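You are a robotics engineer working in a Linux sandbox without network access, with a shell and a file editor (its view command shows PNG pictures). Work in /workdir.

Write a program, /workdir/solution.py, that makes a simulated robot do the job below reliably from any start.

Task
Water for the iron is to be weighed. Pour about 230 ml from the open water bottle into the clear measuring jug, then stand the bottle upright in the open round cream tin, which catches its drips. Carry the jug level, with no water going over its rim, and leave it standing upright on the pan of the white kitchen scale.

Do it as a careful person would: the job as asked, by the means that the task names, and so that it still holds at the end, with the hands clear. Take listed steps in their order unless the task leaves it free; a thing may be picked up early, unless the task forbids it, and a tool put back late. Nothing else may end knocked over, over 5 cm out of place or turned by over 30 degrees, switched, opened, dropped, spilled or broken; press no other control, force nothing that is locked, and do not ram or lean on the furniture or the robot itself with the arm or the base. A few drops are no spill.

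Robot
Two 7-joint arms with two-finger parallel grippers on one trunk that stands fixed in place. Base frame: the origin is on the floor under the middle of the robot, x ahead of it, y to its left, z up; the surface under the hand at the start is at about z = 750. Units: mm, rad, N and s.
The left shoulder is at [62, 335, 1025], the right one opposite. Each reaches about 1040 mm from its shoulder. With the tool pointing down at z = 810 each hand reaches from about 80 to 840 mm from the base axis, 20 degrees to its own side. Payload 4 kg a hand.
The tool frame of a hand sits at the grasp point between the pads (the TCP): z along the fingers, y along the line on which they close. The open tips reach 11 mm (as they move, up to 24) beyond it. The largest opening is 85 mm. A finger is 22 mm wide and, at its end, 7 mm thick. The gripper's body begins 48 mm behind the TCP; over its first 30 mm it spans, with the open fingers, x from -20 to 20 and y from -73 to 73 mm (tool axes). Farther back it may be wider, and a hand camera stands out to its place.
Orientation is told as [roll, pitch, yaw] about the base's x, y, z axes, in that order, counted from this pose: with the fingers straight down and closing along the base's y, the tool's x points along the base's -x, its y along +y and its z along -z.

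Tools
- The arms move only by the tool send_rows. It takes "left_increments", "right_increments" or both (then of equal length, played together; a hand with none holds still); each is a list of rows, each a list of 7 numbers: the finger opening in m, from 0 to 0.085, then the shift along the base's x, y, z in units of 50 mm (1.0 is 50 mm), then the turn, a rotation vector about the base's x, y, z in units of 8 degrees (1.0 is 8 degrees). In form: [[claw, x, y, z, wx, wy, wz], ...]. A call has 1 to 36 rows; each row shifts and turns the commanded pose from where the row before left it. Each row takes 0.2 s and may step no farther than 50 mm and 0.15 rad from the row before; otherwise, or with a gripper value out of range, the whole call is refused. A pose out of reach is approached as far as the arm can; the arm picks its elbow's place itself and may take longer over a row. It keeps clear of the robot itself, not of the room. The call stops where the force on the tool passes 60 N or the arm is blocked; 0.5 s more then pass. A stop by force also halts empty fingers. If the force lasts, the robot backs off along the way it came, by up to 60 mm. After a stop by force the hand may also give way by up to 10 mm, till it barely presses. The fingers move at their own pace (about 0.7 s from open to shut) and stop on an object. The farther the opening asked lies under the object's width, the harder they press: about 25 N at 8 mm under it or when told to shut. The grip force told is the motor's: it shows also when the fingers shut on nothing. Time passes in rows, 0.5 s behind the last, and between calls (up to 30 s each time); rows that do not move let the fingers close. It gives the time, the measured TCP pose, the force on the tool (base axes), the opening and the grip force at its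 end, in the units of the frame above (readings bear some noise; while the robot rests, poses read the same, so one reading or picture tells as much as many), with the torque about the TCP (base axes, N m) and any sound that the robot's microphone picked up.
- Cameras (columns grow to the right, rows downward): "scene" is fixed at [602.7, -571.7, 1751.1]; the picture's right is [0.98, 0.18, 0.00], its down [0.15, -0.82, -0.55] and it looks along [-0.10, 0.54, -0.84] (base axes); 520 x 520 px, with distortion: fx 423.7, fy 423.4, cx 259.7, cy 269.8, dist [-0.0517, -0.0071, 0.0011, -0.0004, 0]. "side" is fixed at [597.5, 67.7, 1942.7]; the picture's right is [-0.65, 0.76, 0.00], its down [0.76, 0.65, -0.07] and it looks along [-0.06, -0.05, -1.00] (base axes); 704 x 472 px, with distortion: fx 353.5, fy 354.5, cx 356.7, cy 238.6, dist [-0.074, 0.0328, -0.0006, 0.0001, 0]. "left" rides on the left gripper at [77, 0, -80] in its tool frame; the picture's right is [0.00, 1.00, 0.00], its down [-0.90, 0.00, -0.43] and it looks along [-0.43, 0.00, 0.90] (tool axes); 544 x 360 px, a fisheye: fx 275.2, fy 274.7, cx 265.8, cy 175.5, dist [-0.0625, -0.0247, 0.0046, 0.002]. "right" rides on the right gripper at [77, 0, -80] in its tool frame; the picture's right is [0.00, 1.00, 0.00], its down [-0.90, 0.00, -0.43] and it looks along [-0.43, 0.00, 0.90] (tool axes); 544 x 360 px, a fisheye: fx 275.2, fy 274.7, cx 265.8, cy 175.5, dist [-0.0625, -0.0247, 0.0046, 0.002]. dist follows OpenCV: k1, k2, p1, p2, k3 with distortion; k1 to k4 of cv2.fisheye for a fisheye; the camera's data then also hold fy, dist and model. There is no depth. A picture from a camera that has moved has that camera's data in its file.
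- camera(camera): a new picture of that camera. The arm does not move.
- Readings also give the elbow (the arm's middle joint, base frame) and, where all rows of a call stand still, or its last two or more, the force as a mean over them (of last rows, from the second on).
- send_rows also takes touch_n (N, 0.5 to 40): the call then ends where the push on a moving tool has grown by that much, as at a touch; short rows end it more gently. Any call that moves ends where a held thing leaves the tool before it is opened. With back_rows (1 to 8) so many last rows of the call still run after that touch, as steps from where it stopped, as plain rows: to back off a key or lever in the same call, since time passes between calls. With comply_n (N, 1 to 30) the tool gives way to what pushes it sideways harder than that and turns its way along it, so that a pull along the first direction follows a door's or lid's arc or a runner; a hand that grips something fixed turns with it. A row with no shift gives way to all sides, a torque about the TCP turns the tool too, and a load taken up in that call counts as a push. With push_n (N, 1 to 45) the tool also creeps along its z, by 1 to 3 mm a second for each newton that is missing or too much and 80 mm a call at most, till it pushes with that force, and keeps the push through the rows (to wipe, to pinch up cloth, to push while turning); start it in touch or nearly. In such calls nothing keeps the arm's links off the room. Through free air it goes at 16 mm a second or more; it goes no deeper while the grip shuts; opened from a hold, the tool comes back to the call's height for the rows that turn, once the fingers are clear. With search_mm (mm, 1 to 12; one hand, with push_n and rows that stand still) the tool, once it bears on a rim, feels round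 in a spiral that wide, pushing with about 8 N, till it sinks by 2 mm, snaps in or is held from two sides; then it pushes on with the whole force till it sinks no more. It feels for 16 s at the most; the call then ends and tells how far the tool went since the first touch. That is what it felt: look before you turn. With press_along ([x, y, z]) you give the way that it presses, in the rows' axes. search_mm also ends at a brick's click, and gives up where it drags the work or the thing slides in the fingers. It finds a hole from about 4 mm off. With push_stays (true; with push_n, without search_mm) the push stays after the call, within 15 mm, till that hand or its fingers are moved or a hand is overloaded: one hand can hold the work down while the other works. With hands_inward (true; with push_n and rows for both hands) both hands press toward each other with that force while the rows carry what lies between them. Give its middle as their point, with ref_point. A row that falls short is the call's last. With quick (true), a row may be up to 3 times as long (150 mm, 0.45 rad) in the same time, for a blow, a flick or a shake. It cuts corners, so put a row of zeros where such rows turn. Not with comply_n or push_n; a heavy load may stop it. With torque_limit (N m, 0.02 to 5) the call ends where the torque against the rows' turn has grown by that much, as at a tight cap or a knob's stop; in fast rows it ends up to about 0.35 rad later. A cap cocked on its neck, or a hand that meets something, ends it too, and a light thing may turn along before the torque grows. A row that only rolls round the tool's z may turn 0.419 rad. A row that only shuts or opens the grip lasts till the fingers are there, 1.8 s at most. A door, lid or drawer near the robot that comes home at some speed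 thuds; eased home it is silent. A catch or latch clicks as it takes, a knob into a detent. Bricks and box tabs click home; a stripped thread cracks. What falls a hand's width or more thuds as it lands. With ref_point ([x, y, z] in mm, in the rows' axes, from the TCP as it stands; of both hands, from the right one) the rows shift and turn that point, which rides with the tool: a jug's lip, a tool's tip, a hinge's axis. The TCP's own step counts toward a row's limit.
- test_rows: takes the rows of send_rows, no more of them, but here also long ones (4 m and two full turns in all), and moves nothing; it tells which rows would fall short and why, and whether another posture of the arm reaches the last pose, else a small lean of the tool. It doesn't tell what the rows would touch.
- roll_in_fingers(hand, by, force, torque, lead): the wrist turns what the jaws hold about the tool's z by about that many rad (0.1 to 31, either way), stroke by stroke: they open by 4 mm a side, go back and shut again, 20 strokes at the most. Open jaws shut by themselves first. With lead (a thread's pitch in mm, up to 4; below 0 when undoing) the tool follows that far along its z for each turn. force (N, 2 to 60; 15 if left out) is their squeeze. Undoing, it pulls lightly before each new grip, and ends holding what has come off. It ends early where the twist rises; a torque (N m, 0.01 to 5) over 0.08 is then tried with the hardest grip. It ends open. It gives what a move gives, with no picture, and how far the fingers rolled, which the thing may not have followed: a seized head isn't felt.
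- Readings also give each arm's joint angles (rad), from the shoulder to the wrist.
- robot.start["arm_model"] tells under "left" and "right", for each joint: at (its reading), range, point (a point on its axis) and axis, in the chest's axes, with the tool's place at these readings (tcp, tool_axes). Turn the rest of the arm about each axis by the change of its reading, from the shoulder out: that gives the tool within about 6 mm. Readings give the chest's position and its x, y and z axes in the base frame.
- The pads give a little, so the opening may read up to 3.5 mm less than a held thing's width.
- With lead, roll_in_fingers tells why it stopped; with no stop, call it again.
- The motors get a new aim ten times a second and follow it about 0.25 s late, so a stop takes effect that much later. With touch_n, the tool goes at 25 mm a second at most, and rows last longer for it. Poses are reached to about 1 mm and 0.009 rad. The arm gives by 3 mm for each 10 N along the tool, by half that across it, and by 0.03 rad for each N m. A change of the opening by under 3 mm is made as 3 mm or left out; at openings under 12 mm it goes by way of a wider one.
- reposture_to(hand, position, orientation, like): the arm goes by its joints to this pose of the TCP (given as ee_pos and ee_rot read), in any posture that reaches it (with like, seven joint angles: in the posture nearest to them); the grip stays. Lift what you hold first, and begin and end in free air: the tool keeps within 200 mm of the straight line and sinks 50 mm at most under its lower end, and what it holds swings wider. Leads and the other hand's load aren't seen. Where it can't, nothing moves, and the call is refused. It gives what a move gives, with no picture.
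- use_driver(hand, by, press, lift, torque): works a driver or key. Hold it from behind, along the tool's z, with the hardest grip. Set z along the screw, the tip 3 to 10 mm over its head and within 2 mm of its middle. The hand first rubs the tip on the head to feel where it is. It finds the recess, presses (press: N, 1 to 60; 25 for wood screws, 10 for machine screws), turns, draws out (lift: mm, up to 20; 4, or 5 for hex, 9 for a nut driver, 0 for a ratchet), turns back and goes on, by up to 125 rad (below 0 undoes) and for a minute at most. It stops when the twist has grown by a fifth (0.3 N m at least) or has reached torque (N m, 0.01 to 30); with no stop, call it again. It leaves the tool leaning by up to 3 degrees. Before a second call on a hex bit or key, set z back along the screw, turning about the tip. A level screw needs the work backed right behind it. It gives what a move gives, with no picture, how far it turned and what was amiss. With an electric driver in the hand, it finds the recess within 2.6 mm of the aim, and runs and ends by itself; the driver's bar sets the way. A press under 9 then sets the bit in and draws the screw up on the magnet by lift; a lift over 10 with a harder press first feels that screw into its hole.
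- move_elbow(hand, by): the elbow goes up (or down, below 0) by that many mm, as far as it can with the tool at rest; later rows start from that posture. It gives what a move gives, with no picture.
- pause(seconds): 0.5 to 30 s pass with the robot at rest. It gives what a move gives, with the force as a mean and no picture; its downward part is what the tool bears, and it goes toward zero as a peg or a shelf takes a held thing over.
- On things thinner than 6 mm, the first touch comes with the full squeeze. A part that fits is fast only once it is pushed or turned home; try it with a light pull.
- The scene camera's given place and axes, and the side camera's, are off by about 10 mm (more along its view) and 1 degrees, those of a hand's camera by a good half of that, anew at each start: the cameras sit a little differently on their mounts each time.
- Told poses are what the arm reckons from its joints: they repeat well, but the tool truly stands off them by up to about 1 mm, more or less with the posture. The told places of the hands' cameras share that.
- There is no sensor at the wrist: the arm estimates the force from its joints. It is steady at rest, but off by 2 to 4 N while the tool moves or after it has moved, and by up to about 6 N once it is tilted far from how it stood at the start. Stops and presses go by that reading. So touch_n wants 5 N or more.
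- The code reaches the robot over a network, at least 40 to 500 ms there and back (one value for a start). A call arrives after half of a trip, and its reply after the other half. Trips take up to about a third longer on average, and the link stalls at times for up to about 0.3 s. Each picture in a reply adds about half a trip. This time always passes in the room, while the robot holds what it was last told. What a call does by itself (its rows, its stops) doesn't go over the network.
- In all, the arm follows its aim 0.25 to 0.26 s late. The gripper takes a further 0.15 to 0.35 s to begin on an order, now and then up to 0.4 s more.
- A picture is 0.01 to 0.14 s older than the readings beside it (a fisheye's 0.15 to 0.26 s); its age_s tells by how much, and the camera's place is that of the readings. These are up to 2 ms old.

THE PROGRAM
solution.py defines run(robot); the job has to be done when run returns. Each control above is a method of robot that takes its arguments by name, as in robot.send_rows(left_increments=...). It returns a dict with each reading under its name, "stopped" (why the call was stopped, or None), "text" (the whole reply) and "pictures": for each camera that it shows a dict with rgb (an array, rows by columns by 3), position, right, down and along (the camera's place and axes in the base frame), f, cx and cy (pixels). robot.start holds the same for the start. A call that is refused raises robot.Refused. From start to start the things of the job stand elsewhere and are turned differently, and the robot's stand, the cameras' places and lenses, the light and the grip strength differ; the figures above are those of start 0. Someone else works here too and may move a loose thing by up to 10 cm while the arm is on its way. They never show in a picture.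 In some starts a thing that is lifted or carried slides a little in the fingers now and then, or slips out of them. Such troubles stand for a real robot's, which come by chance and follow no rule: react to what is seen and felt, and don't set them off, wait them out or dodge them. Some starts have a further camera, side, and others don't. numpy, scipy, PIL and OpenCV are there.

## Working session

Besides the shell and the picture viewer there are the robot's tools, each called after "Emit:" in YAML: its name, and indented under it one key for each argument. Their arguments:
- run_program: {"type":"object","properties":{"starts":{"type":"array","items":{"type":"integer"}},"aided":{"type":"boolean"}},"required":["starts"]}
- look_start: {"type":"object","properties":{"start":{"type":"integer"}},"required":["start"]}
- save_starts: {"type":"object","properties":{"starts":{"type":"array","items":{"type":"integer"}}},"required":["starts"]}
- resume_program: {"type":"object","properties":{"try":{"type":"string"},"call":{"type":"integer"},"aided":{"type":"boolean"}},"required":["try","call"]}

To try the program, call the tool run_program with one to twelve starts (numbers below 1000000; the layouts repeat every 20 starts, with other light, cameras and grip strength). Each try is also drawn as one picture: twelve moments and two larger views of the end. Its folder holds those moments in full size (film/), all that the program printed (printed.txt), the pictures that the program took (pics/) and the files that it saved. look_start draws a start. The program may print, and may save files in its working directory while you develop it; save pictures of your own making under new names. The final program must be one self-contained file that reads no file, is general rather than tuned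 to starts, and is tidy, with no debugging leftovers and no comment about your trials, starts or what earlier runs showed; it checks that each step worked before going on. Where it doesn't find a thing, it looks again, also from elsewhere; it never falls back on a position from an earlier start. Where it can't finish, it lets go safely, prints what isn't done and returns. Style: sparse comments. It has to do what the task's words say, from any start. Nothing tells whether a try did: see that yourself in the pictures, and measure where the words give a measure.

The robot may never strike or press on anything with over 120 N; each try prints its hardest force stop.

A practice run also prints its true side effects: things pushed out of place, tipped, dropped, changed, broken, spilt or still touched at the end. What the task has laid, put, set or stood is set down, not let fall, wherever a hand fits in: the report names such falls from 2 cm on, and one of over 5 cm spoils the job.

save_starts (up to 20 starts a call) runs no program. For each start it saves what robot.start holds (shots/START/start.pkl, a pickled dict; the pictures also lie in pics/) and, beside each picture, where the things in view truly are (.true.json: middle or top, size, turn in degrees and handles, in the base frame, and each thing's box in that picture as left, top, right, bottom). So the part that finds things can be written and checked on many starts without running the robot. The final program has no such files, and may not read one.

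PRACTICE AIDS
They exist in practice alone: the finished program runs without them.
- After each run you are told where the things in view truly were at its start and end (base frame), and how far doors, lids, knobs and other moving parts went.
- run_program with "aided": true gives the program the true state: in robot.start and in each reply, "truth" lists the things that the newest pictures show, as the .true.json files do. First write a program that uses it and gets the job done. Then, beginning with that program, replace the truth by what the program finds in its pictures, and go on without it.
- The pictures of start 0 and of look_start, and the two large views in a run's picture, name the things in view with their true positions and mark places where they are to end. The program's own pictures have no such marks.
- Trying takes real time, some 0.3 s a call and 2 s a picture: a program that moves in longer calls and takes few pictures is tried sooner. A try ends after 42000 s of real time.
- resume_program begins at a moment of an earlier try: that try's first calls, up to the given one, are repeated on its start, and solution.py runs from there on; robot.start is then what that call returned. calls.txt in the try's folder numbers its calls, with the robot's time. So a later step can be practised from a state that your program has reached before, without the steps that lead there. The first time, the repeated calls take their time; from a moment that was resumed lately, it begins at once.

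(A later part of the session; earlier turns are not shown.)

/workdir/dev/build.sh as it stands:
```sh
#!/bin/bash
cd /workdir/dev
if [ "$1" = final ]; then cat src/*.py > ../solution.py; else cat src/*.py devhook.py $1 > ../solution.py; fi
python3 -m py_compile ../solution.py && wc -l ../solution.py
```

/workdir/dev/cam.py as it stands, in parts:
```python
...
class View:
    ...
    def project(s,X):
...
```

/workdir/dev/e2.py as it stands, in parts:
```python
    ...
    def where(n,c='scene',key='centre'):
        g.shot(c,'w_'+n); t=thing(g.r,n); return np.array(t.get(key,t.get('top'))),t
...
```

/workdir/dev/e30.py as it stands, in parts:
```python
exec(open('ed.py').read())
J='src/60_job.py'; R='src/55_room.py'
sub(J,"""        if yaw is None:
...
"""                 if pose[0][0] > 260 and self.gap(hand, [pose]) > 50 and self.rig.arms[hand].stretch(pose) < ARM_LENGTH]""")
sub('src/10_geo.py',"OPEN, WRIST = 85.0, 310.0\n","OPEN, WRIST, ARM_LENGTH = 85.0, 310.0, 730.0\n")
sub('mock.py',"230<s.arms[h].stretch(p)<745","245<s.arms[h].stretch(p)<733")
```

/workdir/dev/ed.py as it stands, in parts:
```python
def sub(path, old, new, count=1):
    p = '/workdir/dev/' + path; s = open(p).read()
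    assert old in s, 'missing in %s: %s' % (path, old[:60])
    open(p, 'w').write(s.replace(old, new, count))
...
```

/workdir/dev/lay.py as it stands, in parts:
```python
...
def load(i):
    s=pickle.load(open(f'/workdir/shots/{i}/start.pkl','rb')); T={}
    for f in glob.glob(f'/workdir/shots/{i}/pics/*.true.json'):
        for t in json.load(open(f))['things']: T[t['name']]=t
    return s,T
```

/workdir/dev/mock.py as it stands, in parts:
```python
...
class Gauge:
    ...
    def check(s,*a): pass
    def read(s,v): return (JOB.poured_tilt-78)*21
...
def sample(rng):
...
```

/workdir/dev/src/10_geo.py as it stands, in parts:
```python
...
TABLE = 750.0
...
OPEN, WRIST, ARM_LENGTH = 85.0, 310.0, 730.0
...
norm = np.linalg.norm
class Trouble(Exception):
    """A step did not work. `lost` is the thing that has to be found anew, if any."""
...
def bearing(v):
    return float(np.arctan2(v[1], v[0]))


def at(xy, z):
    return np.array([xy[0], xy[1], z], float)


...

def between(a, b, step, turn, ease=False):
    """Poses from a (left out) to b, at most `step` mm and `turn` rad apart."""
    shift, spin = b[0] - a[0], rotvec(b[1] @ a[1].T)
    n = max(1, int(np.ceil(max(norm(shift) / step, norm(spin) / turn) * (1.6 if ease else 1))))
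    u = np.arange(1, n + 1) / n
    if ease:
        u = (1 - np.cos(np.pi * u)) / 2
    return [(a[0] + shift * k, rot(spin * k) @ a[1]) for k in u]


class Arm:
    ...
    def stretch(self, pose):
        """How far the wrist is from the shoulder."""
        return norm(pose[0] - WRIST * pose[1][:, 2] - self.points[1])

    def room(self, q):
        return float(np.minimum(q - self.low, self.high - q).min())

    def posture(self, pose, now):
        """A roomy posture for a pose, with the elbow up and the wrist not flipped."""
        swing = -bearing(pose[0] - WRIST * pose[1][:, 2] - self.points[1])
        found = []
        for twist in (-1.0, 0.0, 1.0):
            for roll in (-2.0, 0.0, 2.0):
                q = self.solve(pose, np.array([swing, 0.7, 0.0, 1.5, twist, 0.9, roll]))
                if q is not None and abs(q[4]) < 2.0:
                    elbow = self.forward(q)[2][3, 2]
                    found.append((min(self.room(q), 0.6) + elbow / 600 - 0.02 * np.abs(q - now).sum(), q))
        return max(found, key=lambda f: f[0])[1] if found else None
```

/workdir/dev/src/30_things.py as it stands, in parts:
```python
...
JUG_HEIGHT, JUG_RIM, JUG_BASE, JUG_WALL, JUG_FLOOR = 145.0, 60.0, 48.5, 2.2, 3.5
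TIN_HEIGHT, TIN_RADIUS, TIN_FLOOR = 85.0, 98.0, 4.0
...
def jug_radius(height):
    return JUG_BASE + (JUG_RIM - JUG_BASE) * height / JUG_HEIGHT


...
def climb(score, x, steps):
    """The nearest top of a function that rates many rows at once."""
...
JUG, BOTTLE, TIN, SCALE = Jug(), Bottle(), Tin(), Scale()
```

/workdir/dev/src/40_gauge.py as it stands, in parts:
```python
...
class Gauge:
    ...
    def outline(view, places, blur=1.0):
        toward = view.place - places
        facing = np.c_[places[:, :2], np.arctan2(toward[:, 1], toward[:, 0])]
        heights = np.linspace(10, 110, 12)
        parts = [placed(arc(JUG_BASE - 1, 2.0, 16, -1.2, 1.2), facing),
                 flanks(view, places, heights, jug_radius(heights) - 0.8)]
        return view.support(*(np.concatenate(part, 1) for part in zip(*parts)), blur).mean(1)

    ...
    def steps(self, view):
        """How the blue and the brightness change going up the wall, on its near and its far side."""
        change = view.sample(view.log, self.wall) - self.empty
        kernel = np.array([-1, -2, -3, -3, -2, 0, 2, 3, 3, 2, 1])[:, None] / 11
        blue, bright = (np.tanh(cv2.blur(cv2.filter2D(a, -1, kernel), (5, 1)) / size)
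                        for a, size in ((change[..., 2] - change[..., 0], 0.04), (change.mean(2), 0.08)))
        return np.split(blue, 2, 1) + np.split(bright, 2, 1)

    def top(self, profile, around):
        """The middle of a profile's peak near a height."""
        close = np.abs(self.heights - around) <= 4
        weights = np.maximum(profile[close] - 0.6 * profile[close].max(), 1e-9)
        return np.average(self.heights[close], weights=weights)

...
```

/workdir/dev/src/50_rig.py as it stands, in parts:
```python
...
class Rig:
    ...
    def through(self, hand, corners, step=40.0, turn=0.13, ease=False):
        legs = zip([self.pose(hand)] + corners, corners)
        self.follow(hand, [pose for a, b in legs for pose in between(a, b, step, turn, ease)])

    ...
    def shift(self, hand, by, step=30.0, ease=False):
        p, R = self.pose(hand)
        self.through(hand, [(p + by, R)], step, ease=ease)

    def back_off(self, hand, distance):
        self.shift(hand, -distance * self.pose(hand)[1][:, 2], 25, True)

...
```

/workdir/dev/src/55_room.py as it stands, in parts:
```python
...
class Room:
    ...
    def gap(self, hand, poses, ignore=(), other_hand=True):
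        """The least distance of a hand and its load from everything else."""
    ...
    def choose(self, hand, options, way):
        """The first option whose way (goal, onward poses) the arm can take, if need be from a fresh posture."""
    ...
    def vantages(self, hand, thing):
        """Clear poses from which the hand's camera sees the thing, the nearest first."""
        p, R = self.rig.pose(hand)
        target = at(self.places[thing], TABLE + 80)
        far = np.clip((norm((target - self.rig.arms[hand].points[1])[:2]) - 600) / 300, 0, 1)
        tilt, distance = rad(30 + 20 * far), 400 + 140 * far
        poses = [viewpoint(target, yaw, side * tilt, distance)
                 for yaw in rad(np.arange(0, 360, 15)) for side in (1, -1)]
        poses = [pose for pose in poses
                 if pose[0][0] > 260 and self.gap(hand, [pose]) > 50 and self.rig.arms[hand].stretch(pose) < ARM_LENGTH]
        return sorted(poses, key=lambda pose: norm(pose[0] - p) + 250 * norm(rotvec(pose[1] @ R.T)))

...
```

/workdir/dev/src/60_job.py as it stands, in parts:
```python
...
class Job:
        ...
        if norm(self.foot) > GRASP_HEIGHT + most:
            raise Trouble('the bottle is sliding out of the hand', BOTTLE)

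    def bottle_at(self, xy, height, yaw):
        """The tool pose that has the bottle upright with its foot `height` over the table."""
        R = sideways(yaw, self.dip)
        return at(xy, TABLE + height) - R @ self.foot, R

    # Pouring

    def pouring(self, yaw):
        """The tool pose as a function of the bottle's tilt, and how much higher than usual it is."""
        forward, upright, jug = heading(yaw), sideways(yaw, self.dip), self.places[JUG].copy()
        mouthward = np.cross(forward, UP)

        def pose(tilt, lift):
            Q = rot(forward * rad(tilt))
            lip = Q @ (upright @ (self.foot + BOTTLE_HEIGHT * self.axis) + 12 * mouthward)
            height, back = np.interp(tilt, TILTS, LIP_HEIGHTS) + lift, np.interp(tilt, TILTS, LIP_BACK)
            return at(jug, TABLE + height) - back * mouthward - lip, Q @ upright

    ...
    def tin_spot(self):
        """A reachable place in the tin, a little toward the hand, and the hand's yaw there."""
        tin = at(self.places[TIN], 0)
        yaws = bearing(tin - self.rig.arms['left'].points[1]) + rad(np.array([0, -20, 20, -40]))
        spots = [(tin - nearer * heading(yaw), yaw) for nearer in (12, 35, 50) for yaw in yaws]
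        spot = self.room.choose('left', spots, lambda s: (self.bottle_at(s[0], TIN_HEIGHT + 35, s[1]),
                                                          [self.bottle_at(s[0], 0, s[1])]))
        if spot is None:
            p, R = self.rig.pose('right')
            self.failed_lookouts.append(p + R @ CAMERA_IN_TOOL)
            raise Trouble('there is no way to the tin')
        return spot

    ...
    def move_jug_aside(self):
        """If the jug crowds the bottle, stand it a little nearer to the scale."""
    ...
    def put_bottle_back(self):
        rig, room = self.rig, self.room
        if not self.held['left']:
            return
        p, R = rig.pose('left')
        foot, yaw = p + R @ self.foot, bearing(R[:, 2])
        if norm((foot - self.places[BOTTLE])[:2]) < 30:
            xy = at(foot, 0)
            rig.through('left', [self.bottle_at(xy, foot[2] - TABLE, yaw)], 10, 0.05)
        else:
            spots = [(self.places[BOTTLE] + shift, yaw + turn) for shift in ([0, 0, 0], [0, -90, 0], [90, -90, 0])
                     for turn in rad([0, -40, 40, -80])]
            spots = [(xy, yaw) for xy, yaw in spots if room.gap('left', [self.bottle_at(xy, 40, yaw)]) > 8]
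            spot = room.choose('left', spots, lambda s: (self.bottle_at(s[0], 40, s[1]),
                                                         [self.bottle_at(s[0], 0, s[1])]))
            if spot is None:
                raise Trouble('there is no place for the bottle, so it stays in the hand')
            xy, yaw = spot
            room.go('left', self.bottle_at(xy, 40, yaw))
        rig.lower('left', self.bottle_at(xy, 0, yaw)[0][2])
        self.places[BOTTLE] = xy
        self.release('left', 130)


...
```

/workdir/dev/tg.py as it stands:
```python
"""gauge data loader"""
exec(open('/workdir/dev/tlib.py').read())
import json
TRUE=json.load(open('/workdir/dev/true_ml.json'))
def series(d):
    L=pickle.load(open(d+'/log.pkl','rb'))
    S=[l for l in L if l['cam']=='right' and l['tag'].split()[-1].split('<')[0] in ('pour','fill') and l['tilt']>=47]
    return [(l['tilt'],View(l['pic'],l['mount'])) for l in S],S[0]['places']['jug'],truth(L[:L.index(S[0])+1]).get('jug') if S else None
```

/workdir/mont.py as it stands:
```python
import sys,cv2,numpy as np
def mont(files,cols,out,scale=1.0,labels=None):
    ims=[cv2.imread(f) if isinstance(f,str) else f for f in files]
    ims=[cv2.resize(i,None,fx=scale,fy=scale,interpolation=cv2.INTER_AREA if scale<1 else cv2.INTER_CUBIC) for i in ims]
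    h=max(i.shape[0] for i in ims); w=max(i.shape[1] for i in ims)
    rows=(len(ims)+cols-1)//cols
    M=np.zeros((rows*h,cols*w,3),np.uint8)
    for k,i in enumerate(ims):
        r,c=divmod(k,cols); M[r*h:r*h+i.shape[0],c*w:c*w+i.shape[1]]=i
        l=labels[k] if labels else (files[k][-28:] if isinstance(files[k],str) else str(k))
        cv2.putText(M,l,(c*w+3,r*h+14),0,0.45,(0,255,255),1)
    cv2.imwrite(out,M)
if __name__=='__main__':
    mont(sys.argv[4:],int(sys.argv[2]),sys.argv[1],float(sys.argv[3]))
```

```bash
cd /workdir/dev; cat > e31.py <<'E'
exec(open('ed.py').read())
J='src/60_job.py'; R='src/55_room.py'
sub('src/10_geo.py','''def between(a, b''','''def backed(pose, distance):
    return pose[0] - distance * pose[1][:, 2], pose[1]


def between(a, b''')
sub('src/10_geo.py',"norm(pose[0] - WRIST * pose[1][:, 2] - self.points[1])","norm(backed(pose, WRIST)[0] - self.points[1])")
sub('src/10_geo.py',"bearing(pose[0] - WRIST * pose[1][:, 2] - self.points[1])","bearing(backed(pose, WRIST)[0] - self.points[1])")
sub('src/50_rig.py',"self.shift(hand, -distance * self.pose(hand)[1][:, 2], 25, True)","self.through(hand, [backed(self.pose(hand), distance)], 25, ease=True)")
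sub(J,"""            spot = room.choose('left', spots, lambda s: (self.bottle_at(s[0], 40, s[1]),
                                                         [self.bottle_at(s[0], 0, s[1])]))
""","""            spot = room.choose('left', spots, lambda spot: self.way_down(*spot, 40))
""")
sub(J,"""        spot = self.room.choose('left', spots, lambda s: (self.bottle_at(s[0], TIN_HEIGHT + 35, s[1]),
                                                          [self.bottle_at(s[0], 0, s[1])]))
""","""        spot = self.room.choose('left', spots, lambda spot: self.way_down(*spot, TIN_HEIGHT + 35))
""")
sub(J,"""    # Pouring
""","""    def way_down(self, xy, yaw, height):
        \"\"\"The pose over a spot, and the poses that stand the bottle there and leave it.\"\"\"
        standing = self.bottle_at(xy, 0, yaw)
        return self.bottle_at(xy, height, yaw), [standing, backed(standing, 130)]

    # Pouring
""")
sub(R,"""        poses = [pose for pose in poses
                 if pose[0][0] > 260 and self.gap(hand, [pose]) > 50 and self.rig.arms[hand].stretch(pose) < ARM_LENGTH]""",
"""        poses = [pose for pose in poses if pose[0][0] > 260 and self.rig.arms[hand].stretch(pose) < ARM_LENGTH
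                 and self.gap(hand, [pose]) > 50]""")
E
python3 e31.py; cat devhook.py; cat > aside.py <<'E'

_tb = Job.take_bottle
def _take(self, first=[True]):
    if first[0]:
        first[0] = False
        raise Trouble('forced: no room', JUG if self.move_jug_aside() else BOTTLE)
    return _tb(self)
Job.take_bottle = _take
E
export OMP_NUM_THREADS=1; python3 mock.py 0 200; ./build.sh aside.py; cat rep.py
```

```text
import pickle, time, sys, traceback
np.set_printoptions(precision=1, suppress=True, linewidth=180)
LOG, CALLS, NOTES, JOBS = [], [], [], []
_call, _run, _init, _spot, _read, _check = Rig.call, run, Job.__init__, Room.spot, Gauge.read, Job.check_bottle
def _where(n=4):
    f = sys._getframe(2); names = []
    while f and len(names) < n:
        if f.f_code.co_name[0] not in '_<' and f.f_code.co_name not in ('run', 'call', 'play', 'follow', 'through'): names.append(f.f_code.co_name)
        f = f.f_back
    return '<'.join(names)
def note(s): CALLS.append('      # ' + s); NOTES.append(s)
def _dev_look(self, camera):
    pic = self.call('camera', camera=camera)['pictures'][camera]
    j = JOBS[-1]
    LOG.append(dict(tag='%d %s' % (len(LOG), _where(3)), cam=camera, pic=pic, mount=self.mounts.get(camera), tilt=round(j.tilt(), 1) if j.held['left'] else 0.,
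                    places={t.name: p.copy() for t, p in j.places.items()}, floor={t.name: f for t, f in j.room.floor.items()},
                    r={k: v for k, v in self.state.items() if k not in ('pictures', 'text', 'arm_model')}))
    return View(pic, self.mounts.get(camera))
def _dev_call(self, control, **a):
    r = _call(self, control, **a)
    if control != 'camera':
        h = a.get('hand') or ('right' if 'right_increments' in a else 'left')
        CALLS.append('%5.1f %s %-5s p%s q%s el%s F%s w%s/%s %s %s' % (r['t'], _where(2), h, np.round(r[h + '_ee_pos']).astype(int).tolist(), np.round(r[h + '_joint angles'], 1).tolist(), np.round(r[h + '_elbow']).astype(int).tolist(), r[h + '_force'], r[h + '_grip_width'], r[h + '_grip_force'], r['stopped'] or '', ' | '.join(l for l in r['text'].split('\n') if not l.startswith(('left_', 'right_', 't:', 'chest', 'truth')) and 'allow a turn' not in l)[:200]))
    return r
def _dev_init(self, robot): _init(self, robot); JOBS.append(self)
def _dev_spot(self, thing, views, reach=140):
    p = _spot(self, thing, views, reach); old = self.places[thing]
    V = [v.lowered(self.floor[thing]) for v in views]
    note('pic %d spot %s n%d %s q%.2f' % (len(LOG) - 1, thing.name, len(views), None if p is None else (p - old)[:2], thing.quality(V, old if p is None else p)))
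    return p
def _dev_read(self, view):
    r = _read(self, view); note('pic %d tilt %.1f read %.0f plain %.2f outline %.2f' % (len(LOG) - 1, JOBS[-1].poured_tilt, r or -1, 0, self.outline(view, self.place[None])[0])); return r
def _dev_check(self, *a):
    old = self.ring; _check(self, *a)
    if self.ring is not old: note('pic %d SLIDE %s' % (len(LOG) - 1, self.ring - old))
Rig.look, Rig.call, Job.__init__, Room.spot, Gauge.read, Job.check_bottle = _dev_look, _dev_call, _dev_init, _dev_spot, _dev_read, _dev_check
_tinit = Trouble.__init__
def _dev_trouble(self, words, lost=None): _tinit(self, words, lost); note('pic %d TROUBLE %s' % (len(LOG) - 1, words)); print('trouble:', words[:150])
Trouble.__init__ = _dev_trouble
def _display(job):
    if job.room.floor[JUG] > 0 and job.room.held['right'] is None:
        s = job.places[SCALE]
        pose = at(job.pan() - 125 * heading(s[2]), 1000), downward(s[2] + np.pi)
        for yaw in (0, 60, -60, 120, -120, 180):
            pose = viewpoint(at(s - 86 * heading(s[2]), 768), s[2] + np.pi + rad(yaw), rad(-12 * np.cos(rad(yaw))), 290)
            if job.room.gap('right', [pose]) > 15 and job.room.can_go('right', pose):
                job.room.go('right', pose); break
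        job.rig.look('right'); LOG[-1]['tag'] = 'disp'
def run(robot):
    try:
        _run(robot)
        try: _display(JOBS[-1])
        except Trouble as e: print('display', e)
    finally:
        pickle.dump(LOG, open('log.pkl', 'wb')); pickle.dump({k: v for k, v in robot.start.items()}, open('start.pkl', 'wb'))
        open('moves.txt', 'w').write('\n'.join(CALLS) + '\n'); open('notes.txt', 'w').write('\n'.join(NOTES) + '\n')
18 Counter({('ok',): 191, ('ok', 'there is no room to take the bottle'): 7, ('ok', 'there is no way to the tin'): 2})
1417 ../solution.py
"""rep.py PREFIX... : compact report of dev runs; display crops to v/d.png"""
exec(open('/workdir/dev/tlib.py').read())
import re
ims=[];lab=[]
for pre in sys.argv[1:]:
  for d in sorted(glob.glob(f'/workdir/runs/{pre}*'),key=lambda d:(d.split('_start')[0],int(d.split('start')[-1]))):
    if not os.path.exists(d+'/log.pkl'): continue
    L=pickle.load(open(d+'/log.pkl','rb')); N=open(d+'/notes.txt').read().split('\n'); o=[]
    for n in N:
        m=re.match(r'pic (\d+) spot (\w+) n(\d) (.*) q(.*)',n)
        if m:
            dd=None if m[4]=='None' else norm([float(x) for x in m[4].strip('[]').split()]); o.append('%s%s%s:%s/%s'%(m[1],m[2][0],'' if m[3]=='1' else m[3],'X' if dd is None else '%.0f'%dd,m[5].lstrip('0')))
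        m=re.match(r'pic (\d+) tilt (\S+) read (\S+) plain (\S+) outline (\S+)',n)
        if m: o.append('%s°%s(%s,%s)'%(m[2],m[3],m[4].lstrip('0'),m[5].lstrip('0')))
        if 'SLIDE' in n or 'TROUBLE' in n: o.append(re.sub(r' +',' ',n[4:])[:90])
    mv=open(d+'/moves.txt').read()
    F=[float(x) for x in re.findall(r'left .* w5\d\.\d/(\S+)',mv)]; el=[int(x) for x in re.findall(r'el\[-?\d+, -?\d+, (\d+)\]',mv)]
    print(os.path.basename(d),' '.join(o),'| grip %.0f-%.0f elbow %d'%(min(F or [0]),max(F or [0]),min(el)))
    if L[-1]['tag']=='disp':
        l=L[-1]; v=View(l['pic'],l['mount']); s=l['places']['scale']
        u,w=np.meshgrid(np.arange(40,-40,-.4),np.arange(-68,-104,-.4))
        im=v.sample(v.rgb,at(s,768)+w[...,None]*heading(s[2])+u[...,None]*heading(s[2]+np.pi/2))[:,:,::-1]
        ims.append(np.vstack([np.zeros((18,200,3),np.uint8),cv2.normalize(im.copy(),None,0,255,cv2.NORM_MINMAX)])); lab.append(os.path.basename(d).replace('start','')+' '+''.join(re.findall(r'about (\d+)',open(d+'/printed.txt').read())))
if ims: mont(ims,min(6,len(ims)),'/workdir/v/d.png',1.0,lab)
```

Emit:
run_program:
  starts: [13,309]

```text
start 13: the program ran to its end; ended at 232 s after 138 calls; force stops 0; side effects: none; picture: runs/025_start13/film.png
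truly, at the start (base frame, mm): water bottle middle [586.0, 62.0, 856.0], turned -13.0 degrees; measuring jug middle [450.0, 98.0, 822.0], turned -75.0 degrees; button tin top [940.0, 118.0, 754.0], turned -85.0 degrees; kitchen scale pan top [378.0, -170.0, 768.0], turned -90.0 degrees; kitchen scale middle [360.0, -170.0, 759.0], turned -90.0 degrees; kitchen scale tare button middle [274.0, -225.0, 769.0], slid to -0.0 (shut 0.0, open 2.0)
truly, at the end (base frame, mm): water bottle middle [928.0, 124.0, 860.0], turned 61.0 degrees; measuring jug middle [380.0, -185.0, 840.0], turned -78.0 degrees; button tin top [940.0, 118.0, 754.0], turned -85.0 degrees; kitchen scale pan top [378.0, -170.0, 768.0], turned -90.0 degrees; kitchen scale tare button middle [274.0, -225.0, 769.0], slid to -0.0 (shut 0.0, open 2.0); kitchen scale middle [360.0, -170.0, 759.0], turned -90.0 degrees
truly, parts that move: kitchen scale tare button slides from 0 (shut) to 2 (open) mm: -0 at the start, -0 to -0 on the way, -0 at the end; iron filler flap turns from 0 (shut) to 100 (open) degrees: -0 at the start, -0 to -0 on the way, -0 at the end
trouble: forced: no room
Done, with about 240 ml in the jug.

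start 309: the program ran to its end; ended at 214 s after 117 calls; force stops 0; side effects: none; picture: runs/025_start309/film.png
truly, at the start (base frame, mm): water bottle middle [516.0, 217.0, 856.0], turned -24.0 degrees; measuring jug middle [283.0, 102.0, 822.0], turned 21.0 degrees; button tin top [971.0, 132.0, 754.0], turned 151.0 degrees; kitchen scale pan top [328.0, -170.0, 768.0], turned -90.0 degrees; kitchen scale middle [310.0, -170.0, 759.0], turned -90.0 degrees
truly, at the end (base frame, mm): water bottle middle [957.0, 137.0, 860.0], turned 63.0 degrees; measuring jug middle [342.0, -167.0, 840.0], turned 19.0 degrees; button tin top [971.0, 132.0, 754.0], turned 151.0 degrees; kitchen scale pan top [328.0, -170.0, 768.0], turned -90.0 degrees; kitchen scale tare button middle [224.0, -225.0, 769.0], slid to -0.0 (shut 0.0, open 2.0); kitchen scale middle [310.0, -170.0, 759.0], turned -90.0 degrees; lid middle [620.0, 200.0, 756.0], turned -90.0 degrees
truly, parts that move: kitchen scale tare button slides from 0 (shut) to 2 (open) mm: -0 at the start, -0 to -0 on the way, -0 at the end; iron steam knob turns from 0 (shut) to 90 (open) degrees: 0 at the start, 0 to 0 on the way, 0 at the end; iron filler flap turns from 0 (shut) to 100 (open) degrees: -0 at the start, -0 to -0 on the way, -0 at the end; iron spray button slides from 0 (shut) to 5 (open) mm: -0 at the start, -0 to -0 on the way, -0 at the end
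trouble: forced: no room
Done, with about 243 ml in the jug.
```

```bash
cd /workdir/dev; python3 rep.py 025
```

```text
025_start13 7j:2/.84 8j:2/.76 8 TROUBLE forced: no room 10j2:1/.74 11b:1/.74 12b:1/1.02 15j:3/.89 80.1°52(.00,1.23) 83.0°100(.00,1.28) 86.4°163(.00,1.23) 88.2°205(.00,1.27) 88.2°216(.00,1.30) 88.2°219(.00,1.28) 88.2°227(.00,1.36) 88.9°238(.00,1.31) 88.9°239(.00,1.34) 88.9°240(.00,1.33) 88.9°245(.00,1.33) 36t:3/1.13 38 SLIDE [-11.6 0.4 -5.7] 39t:3/1.08 41t2:2/1.00 41b2:6/.78 42s:2/1.39 43j:1/.95 44j:0/.77 45s:0/1.32 46j:1/.91 46s:0/1.43 | grip 14-16 elbow 897
025_start309 6 TROUBLE forced: no room 8b2:3/.59 9b:2/.87 10b:1/1.03 13j:2/.90 80.4°57(.00,.97) 83.4°106(.00,.96) 86.4°173(.00,.95) 88.7°211(.00,.90) 88.7°242(.00,.78) 88.7°243(.00,.79) 88.7°245(.00,.78) 29t:3/1.26 31 SLIDE [-8. -0.4 -6.9] 32t:4/1.18 34t2:4/.87 34b2:13/.55 35s:1/1.63 36j:3/.86 37j:1/.82 38s:1/1.28 39j:3/.80 39s:0/1.47 | grip 18-26 elbow 884
```

View /workdir/v/d.png

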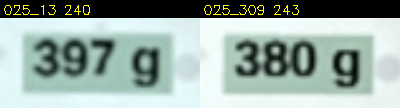

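View /workdir/runs/025_start309/film.png

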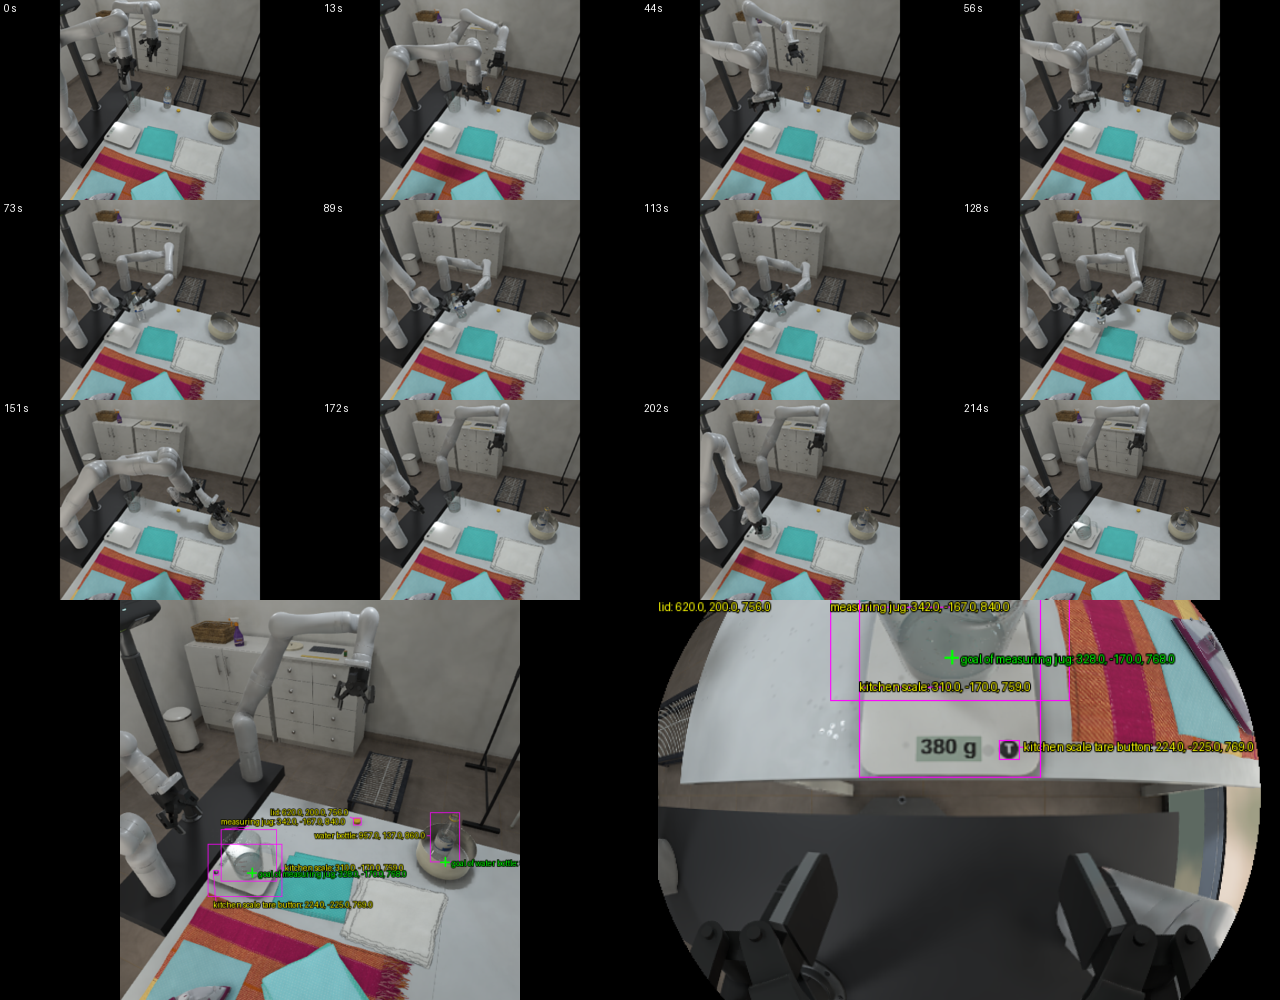

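```bash
cd /workdir/dev; cat > t26.py <<'E'
exec(open('tlib.py').read())
d=sys.argv[1]; L=pickle.load(open(d+'/log.pkl','rb'))
M=[l for l in L if 'measure' in l['tag']]
ims=[];lab=[]
for l in M[2:6]:
    v=View(l['pic'],l['mount']); u=v.project(at(l['places']['jug'],TABLE+40)).astype(int)
    print(l['tag'],l['r']['t'],l['r']['right_ee_pos'],l['r']['right_ee_rot'],np.round(l['pic']['position'],1),l['pic'].get('age_s'))
    ims.append(cv2.resize(v.rgb[max(u[1]-70,0):u[1]+60,u[0]-90:u[0]+90,::-1],None,fx=3,fy=3,interpolation=cv2.INTER_CUBIC)); lab.append(l['tag'][:3])
mont(ims,2,'/workdir/v/a.png',1.0,lab)
E
python3 t26.py /workdir/runs/025_start309
```

```text
23 measure<pour<persist 105.4 [262.7, -41.2, 880.3] [0.003, -0.553, 1.519] [ 258.1 -149.3  907.6] 0.192
25 measure<pour<persist 112.9 [262.7, -41.2, 880.3] [0.003, -0.553, 1.519] [ 258.1 -149.3  907.6] 0.202
26 measure<pour<persist 117.6 [262.7, -41.2, 880.3] [0.003, -0.553, 1.519] [ 258.1 -149.3  907.6] 0.193
27 measure<pour<persist 119.5 [262.7, -41.2, 880.3] [0.003, -0.553, 1.519] [ 258.1 -149.3  907.6] 0.177
```

View /workdir/v/a.png

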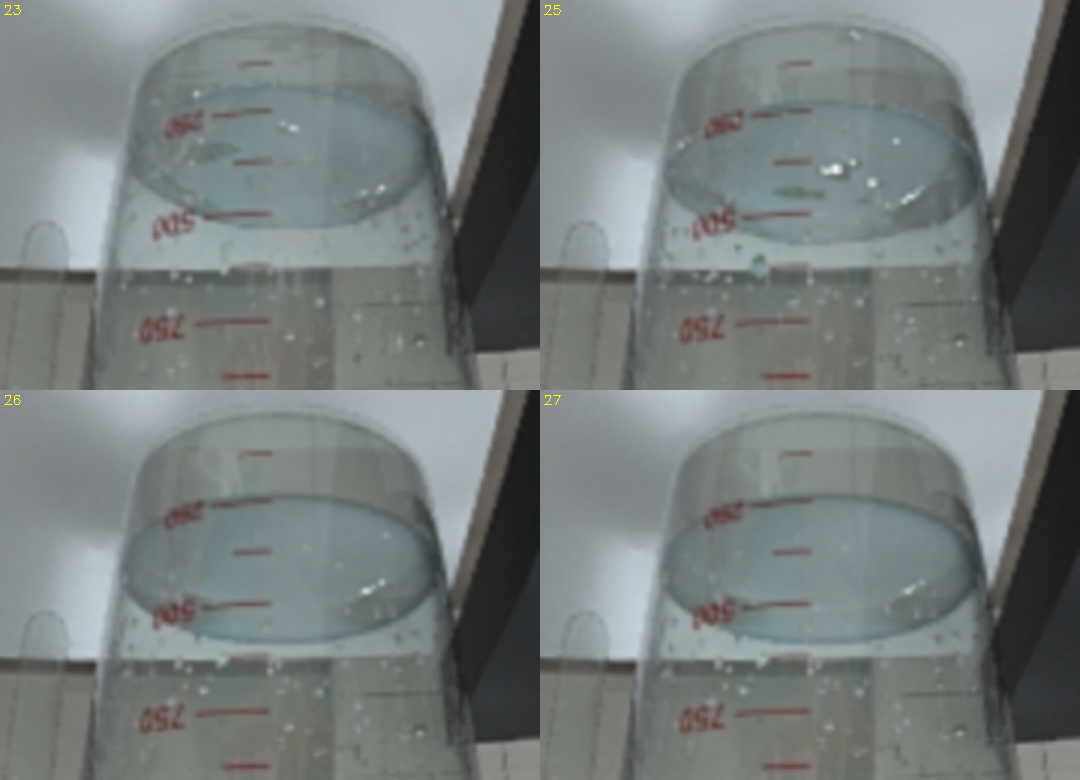

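```bash
cd /workdir/dev; cat > t27.py <<'E'
exec(open('tlib.py').read())
d=sys.argv[1]; L=pickle.load(open(d+'/log.pkl','rb'))
ims=[];lab=[]
for i in map(int,sys.argv[2:]):
    l=L[i]; v=View(l['pic'],l['mount']); j=L[13]['places']['jug']
    x,y=np.meshgrid(np.arange(j[0]-130,j[0]+230,1.0),np.arange(j[1]+170,j[1]-260,-1.0))
    im=v.sample(v.rgb,np.stack([x,y,0*x+750],-1))[:,:,::-1]
    ims.append(im.astype(np.uint8)); lab.append(l['tag'][:12])
mont(ims,3,'/workdir/v/a.png',1.0,lab)
E
python3 t27.py /workdir/runs/025_start309 13 35 36 38 39 40
```

```text
(no output)
```

View /workdir/v/a.png

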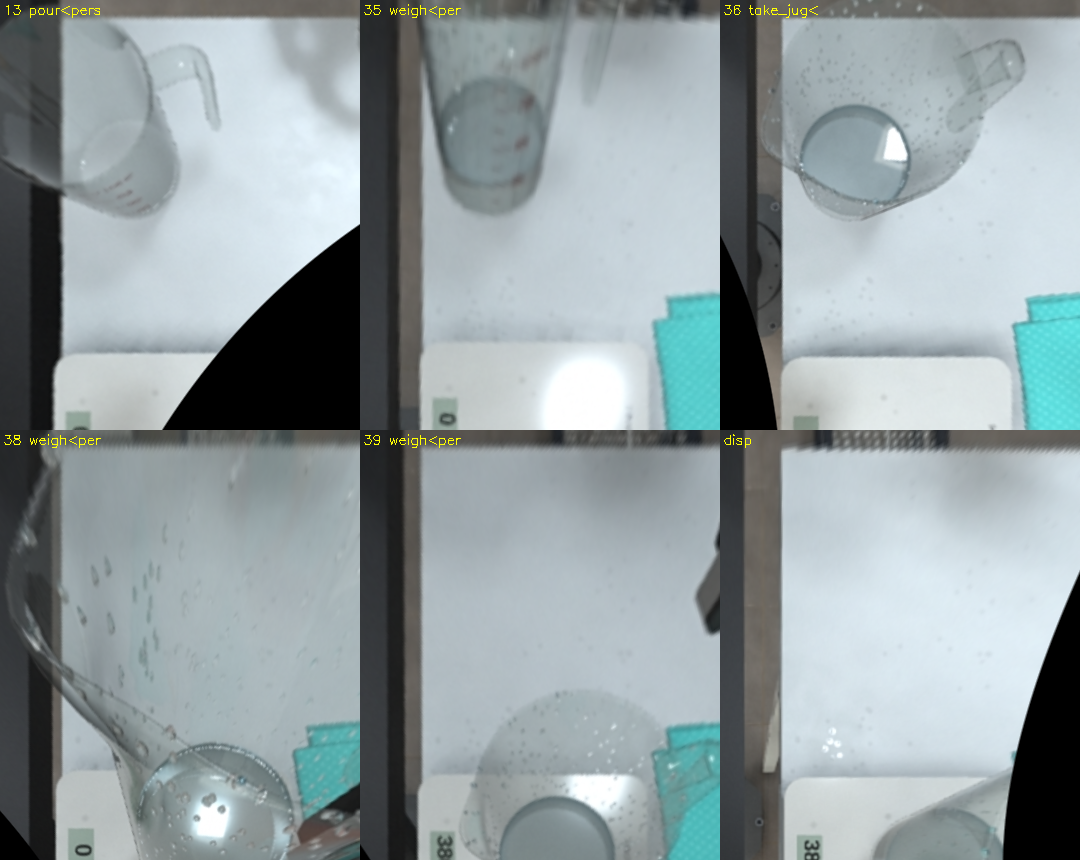

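```bash
cd /workdir/dev; cat t9.py; cat true_ml.json; ls /workdir/runs | tr '\n' ' '
```

```text
exec(open('tg.py').read())
for d in sorted(glob.glob('../runs/0[0-9][0-9]_*')):
    n=os.path.basename(d)
    if n[:3]<'008' or not os.path.exists(d+'/notes.txt') or 'read' not in open(d+'/notes.txt').read() or (sys.argv[1:] and not n.startswith(tuple(sys.argv[1:]))): continue
    S,p,t=series(d); g=Gauge(S[0][1],p,True); o=''
    for tilt,v in S[1:]:
        r=g.read(v); o+=' %.1f:%.0f'%(tilt,r or -1)
    print(n,o,'parts',np.array(g.parts),'true',TRUE.get(n))
M=pickle.load(open('fix0.pkl','rb'))
if not sys.argv[1:]:
  for run,tags,tr in (('006','h4 h5 h6 b1 b2 i3 i4 pend',230),('004','p84 p86 p88 p88b pend',209)):
    L=pickle.load(open(f'../runs/{run}_start0/log.pkl','rb')); D={l['tag']:l for l in L if l['cam']=='right'}
    g=Gauge(View(D['p72']['pic'],M['right']),truth(L[:3])['jug'],True)
    print(run,['%.0f'%g.read(View(D[t]['pic'],M['right'])) for t in tags.split()],np.array(g.parts),tr)
{"010_start1": 233, "010_start3": 242, "012_start0": 236, "012_start2": 248, "012_start4": 245, "012_start5": 242, "012_start7": 235, "013_start8": 241, "013_start9": 230, "013_start10": 241, "013_start11": 248, "013_start12": 222, "014_start6": 241, "014_start13": 247, "014_start14": 240, "014_start15": 223, "014_start16": 226, "014_start17": 239, "014_start18": 231, "014_start19": 228}002_start0 003_start0 004_start0 005_start0 006_start0 007_start1 007_start10 007_start13 007_start3 007_start5 007_start7 007_start8 007_start9 008_start1 009_start1 010_start1 010_start3 011_start8 012_start0 012_start2 012_start4 012_start5 012_start6 012_start7 013_start10 013_start11 013_start12 013_start6 013_start8 013_start9 014_start13 014_start14 014_start15 014_start16 014_start17 014_start18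 014_start19 014_start6 015_start13 015_start19 016_start13 017_start13 018_start13 019_start13 020_start13 021_start13 022_start13 023_start120 023_start141 023_start162 023_start183 023_start204 024_start225 024_start246 024_start267 024_start288 024_start309 024_start333 024_start356 025_start13 025_start309 
```

```bash
cd /workdir/dev; cat tg.py; cat > t28.py <<'E'
exec(open('tg.py').read())
TRUE.update({'025_start13':237,'025_start309':220})
class G(Gauge):
    def read(self, view):
        self.check(view)
        near_blue, far_blue, near_bright, far_bright = self.steps(view)
        near, far = near_blue.mean(1), 0.5 * (np.abs(far_bright) - far_blue).mean(1)
        self.dark = self.dark - near_bright.mean(1)
        floor = self.top(self.dark, self.heights[np.where(self.heights < 9, self.dark, -np.inf).argmax()])
        both = np.where(self.heights > floor + 4, near + far, -np.inf)
        level = self.heights[both.argmax()]
        self.parts=(floor,self.top(near, level),self.top(far, level))
        depth = (self.top(near, level) + self.top(far, level)) / 2 - floor
        return np.pi * (jug_radius(JUG_FLOOR + depth / 2) - JUG_WALL) ** 2 * depth / 1000
for n in TRUE:
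    d='../runs/'+n
    S,p,t=series(d); g=G(S[0][1],p,True); o=''; R=[]
    for tilt,v in S[1:]:
        r=g.read(v); R.append((tilt,r,g.parts))
    print(n[4:].ljust(9),' '.join('%.1f:%.0f'%(a,b) for a,b,_ in R[-5:]),'| floor/near/far',np.array(R[-1][2]),'true',TRUE[n],'err %.0f'%(R[-1][1]-TRUE[n]))
E
python3 t28.py
```

```text
"""gauge data loader"""
exec(open('/workdir/dev/tlib.py').read())
import json
TRUE=json.load(open('/workdir/dev/true_ml.json'))
def series(d):
    L=pickle.load(open(d+'/log.pkl','rb'))
    S=[l for l in L if l['cam']=='right' and l['tag'].split()[-1].split('<')[0] in ('pour','fill') and l['tilt']>=47]
    return [(l['tilt'],View(l['pic'],l['mount'])) for l in S],S[0]['places']['jug'],truth(L[:L.index(S[0])+1]).get('jug') if S else None
start1    80.0:42 83.0:89 86.0:166 88.4:202 89.4:232 | floor/near/far [ 0.7 31.8 34. ] true 233 err -1
start3    83.0:97 86.0:164 88.3:214 88.8:222 89.3:240 | floor/near/far [ 0.2 32.8 34.3] true 242 err -2Traceback (most recent call last):
  File "/workdir/dev/t28.py", line 20, in <module>
    print(n[4:].ljust(9),' '.join('%.1f:%.0f'%(a,b) for a,b,_ in R[-5:]),'| floor/near/far',np.array(R[-1][2]),'true',TRUE[n],'err %.0f'%(R[-1][1]-TRUE[n]))
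                                                                                                     ~^^^^
IndexError: list index out of range
```

```bash
cd /workdir/dev; sed -i "s/in ('pour','fill')/in ('pour','fill','measure')/" tg.py; python3 t28.py
```

```text
start1    80.0:42 83.0:89 86.0:166 88.4:202 89.4:232 | floor/near/far [ 0.7 31.8 34. ] true 233 err -1
start3    83.0:97 86.0:164 88.3:214 88.8:222 89.3:240 | floor/near/far [ 0.2 32.8 34.3] true 242 err -2
start0    88.8:230 88.8:232 89.1:241 89.1:243 89.1:241 | floor/near/far [ 0.7 32.4 35.8] true 236 err 5
start2    89.0:220 89.0:224 89.6:247 89.6:246 89.6:248 | floor/near/far [ 0.6 34.  35.8] true 248 err 0
start4    89.0:223 89.0:223 89.5:236 89.5:238 89.5:248 | floor/near/far [ 0.1 32.2 36.7] true 245 err 3
start5    89.0:210 89.0:219 89.8:238 89.8:242 89.8:245 | floor/near/far [ 0.  32.8 35.2] true 242 err 3Traceback (most recent call last):
  File "/workdir/dev/t28.py", line 17, in <module>
    S,p,t=series(d); g=G(S[0][1],p,True); o=''; R=[]
                       ~^^^^^^^^^^^^^^^^
  File "/workdir/dev/src/40_gauge.py", line 38, in __init__
    self.check(view, True)
    ~~~~~~~~~~^^^^^^^^^^^^
  File "/workdir/dev/src/40_gauge.py", line 60, in check
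    raise Trouble('the jug is not under the bottle', JUG)
Trouble: the jug is not under the bottle
```

```bash
cd /workdir/dev; python3 - <<'E'
s=open('t28.py').read()
s=s.replace("S,p,t=series(d); g=G(S[0][1],p,True); o=''; R=[]","""S,p,t=series(d); R=[]
    try: g=G(S[0][1],p,True)
    except Trouble as e:
        print(n,e,[s[0] for s in S],p,t,open(d+'/notes.txt').read().count('TROUBLE')); continue""")
s=s.replace("        r=g.read(v); R.append((tilt,r,g.parts))","""        try: r=g.read(v); R.append((tilt,r,g.parts))
        except Trouble as e: print(n,tilt,e); break
    if not R: continue""")
open('t28.py','w').write(s)
E
python3 t28.py
```

```text
start1    80.0:42 83.0:89 86.0:166 88.4:202 89.4:232 | floor/near/far [ 0.7 31.8 34. ] true 233 err -1
start3    83.0:97 86.0:164 88.3:214 88.8:222 89.3:240 | floor/near/far [ 0.2 32.8 34.3] true 242 err -2
start0    88.8:230 88.8:232 89.1:241 89.1:243 89.1:241 | floor/near/far [ 0.7 32.4 35.8] true 236 err 5
start2    89.0:220 89.0:224 89.6:247 89.6:246 89.6:248 | floor/near/far [ 0.6 34.  35.8] true 248 err 0
start4    89.0:223 89.0:223 89.5:236 89.5:238 89.5:248 | floor/near/far [ 0.1 32.2 36.7] true 245 err 3
start5    89.0:210 89.0:219 89.8:238 89.8:242 89.8:245 | floor/near/far [ 0.  32.8 35.2] true 242 err 3
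012_start7 the jug is not under the bottle [50, 50, 80.0, np.float64(83.0), np.float64(86.0), np.float64(88.8634654903181), np.float64(88.8634654903181), np.float64(88.8634654903181), np.float64(89.12198015580927), np.float64(89.12198015580927), np.float64(89.12198015580927)] [335.7  81.7   4.9] [344.1 112.2  -1.4] 1
start8    88.9:227 89.3:236 89.3:240 89.3:241 89.3:244 | floor/near/far [ 4.6 38.1 38.7] true 241 err 3
013_start9 the jug has been moved [50, 50, np.float64(80.0), np.float64(83.0), np.float64(86.0), np.float64(88.97142813906328), np.float64(88.97142813906328), np.float64(88.97142813906328), np.float64(88.97142813906328)] [270.6 100.2   0.3] [313.5 157.4   0.3] 1
start10   88.6:222 89.2:241 89.2:245 89.2:248 89.2:250 | floor/near/far [ 1.  33.7 37.6] true 241 err 9
start11   89.0:216 89.7:241 89.7:245 89.7:247 89.7:249 | floor/near/far [ 0.2 32.7 36.5] true 248 err 1
start12   86.0:166 88.9:225 88.9:229 88.9:232 88.9:232 | floor/near/far [ 0.4 31.3 33.9] true 222 err 10
start6    89.2:221 89.6:231 89.6:240 89.6:240 89.6:240 | floor/near/far [ 5.8 37.9 40.5] true 241 err -1
start13   89.3:221 89.7:231 89.7:240 89.7:242 89.7:244 | floor/near/far [ 5.3 37.3 40.9] true 247 err -3
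start14   88.7:218 89.5:235 89.5:237 89.5:237 89.5:239 | floor/near/far [ 5.5 36.7 40.5] true 240 err -1
start15   86.6:179 88.3:217 88.3:222 88.3:228 88.3:234 | floor/near/far [-0.7 29.7 34. ] true 223 err 11
start16   86.2:167 89.0:230 89.0:234 89.0:235 89.0:233 | floor/near/far [-0.8 29.8 33.4] true 226 err 7
014_start17 the jug is not under the bottle [np.float64(49.9), np.float64(49.7), np.float64(68.4), np.float64(79.7), np.float64(82.9), np.float64(85.7), np.float64(89.1), np.float64(89.1), np.float64(89.1), np.float64(89.1)] [402.5 170.    5.2] [347.5 151.7  -1.1] 1
start18   86.2:172 88.3:214 88.2:229 88.2:232 88.2:232 | floor/near/far [ 1.3 31.9 35.2] true 231 err 1
start19   86.5:174 88.8:219 88.8:221 88.8:229 88.8:227 | floor/near/far [ 0.3 30.9 32.9] true 228 err -1
start13   88.3:227 88.9:237 88.9:239 88.9:240 88.9:245 | floor/near/far [ 1.7 33.5 37.6] true 237 err 8
start309  86.4:173 88.7:212 88.7:243 88.7:244 88.7:246 | floor/near/far [-1.2 31.  34.7] true 220 err 26
```

```bash
cd /workdir/dev; cat > t29.py <<'E'
exec(open('t28.py').read().split('for n in TRUE')[0])
ims=[]
for n in sys.argv[1:]:
    S,p,t=series('../runs/'+n); g=G(S[0][1],p,True); print(n,g.place,t)
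    for tilt,v in S[1:]:
        r=g.read(v); print('%.1f %.0f'%(tilt,r),np.array(g.parts),'%.2f'%g.outline(v,g.place[None])[0],climb(lambda x: g.outline(v, x), g.place, [1, 1, 0])-g.place)
        im=v.sample(v.rgb,g.wall)[::-1,:,::-1]; ims.append(cv2.resize(cv2.normalize(im.copy(),None,0,255,cv2.NORM_MINMAX),None,fx=3,fy=3))
mont(ims[-6:],3,'/workdir/v/a.png',1.0,['']*6)
E
python3 t29.py 025_start309
```

```text
025_start309 [270.3  97.6   0.4] None
67.9 272 [-2.6 35.  34.7] 0.80 [-1.1 -0.6  0. ]
80.4 59 [-1.3  5.7  8.7] 0.97 [-1.2 -1.2  0. ]
83.4 108 [-0.9 13.  16. ] 0.96 [-1.2 -1.2  0. ]
86.4 173 [-0.8 22.8 24.5] 0.95 [-1.5 -1.2  0. ]
88.7 212 [-0.7 27.8 29.9] 0.90 [-1.5 -1.3  0. ]
88.7 243 [-0.9 30.8 34.6] 0.78 [-1.5 -2.5  0. ]
88.7 244 [-1.1 30.8 34.6] 0.79 [-1.5 -2.5  0. ]
88.7 246 [-1.2 31.  34.7] 0.78 [-1.5 -2.5  0. ]
```

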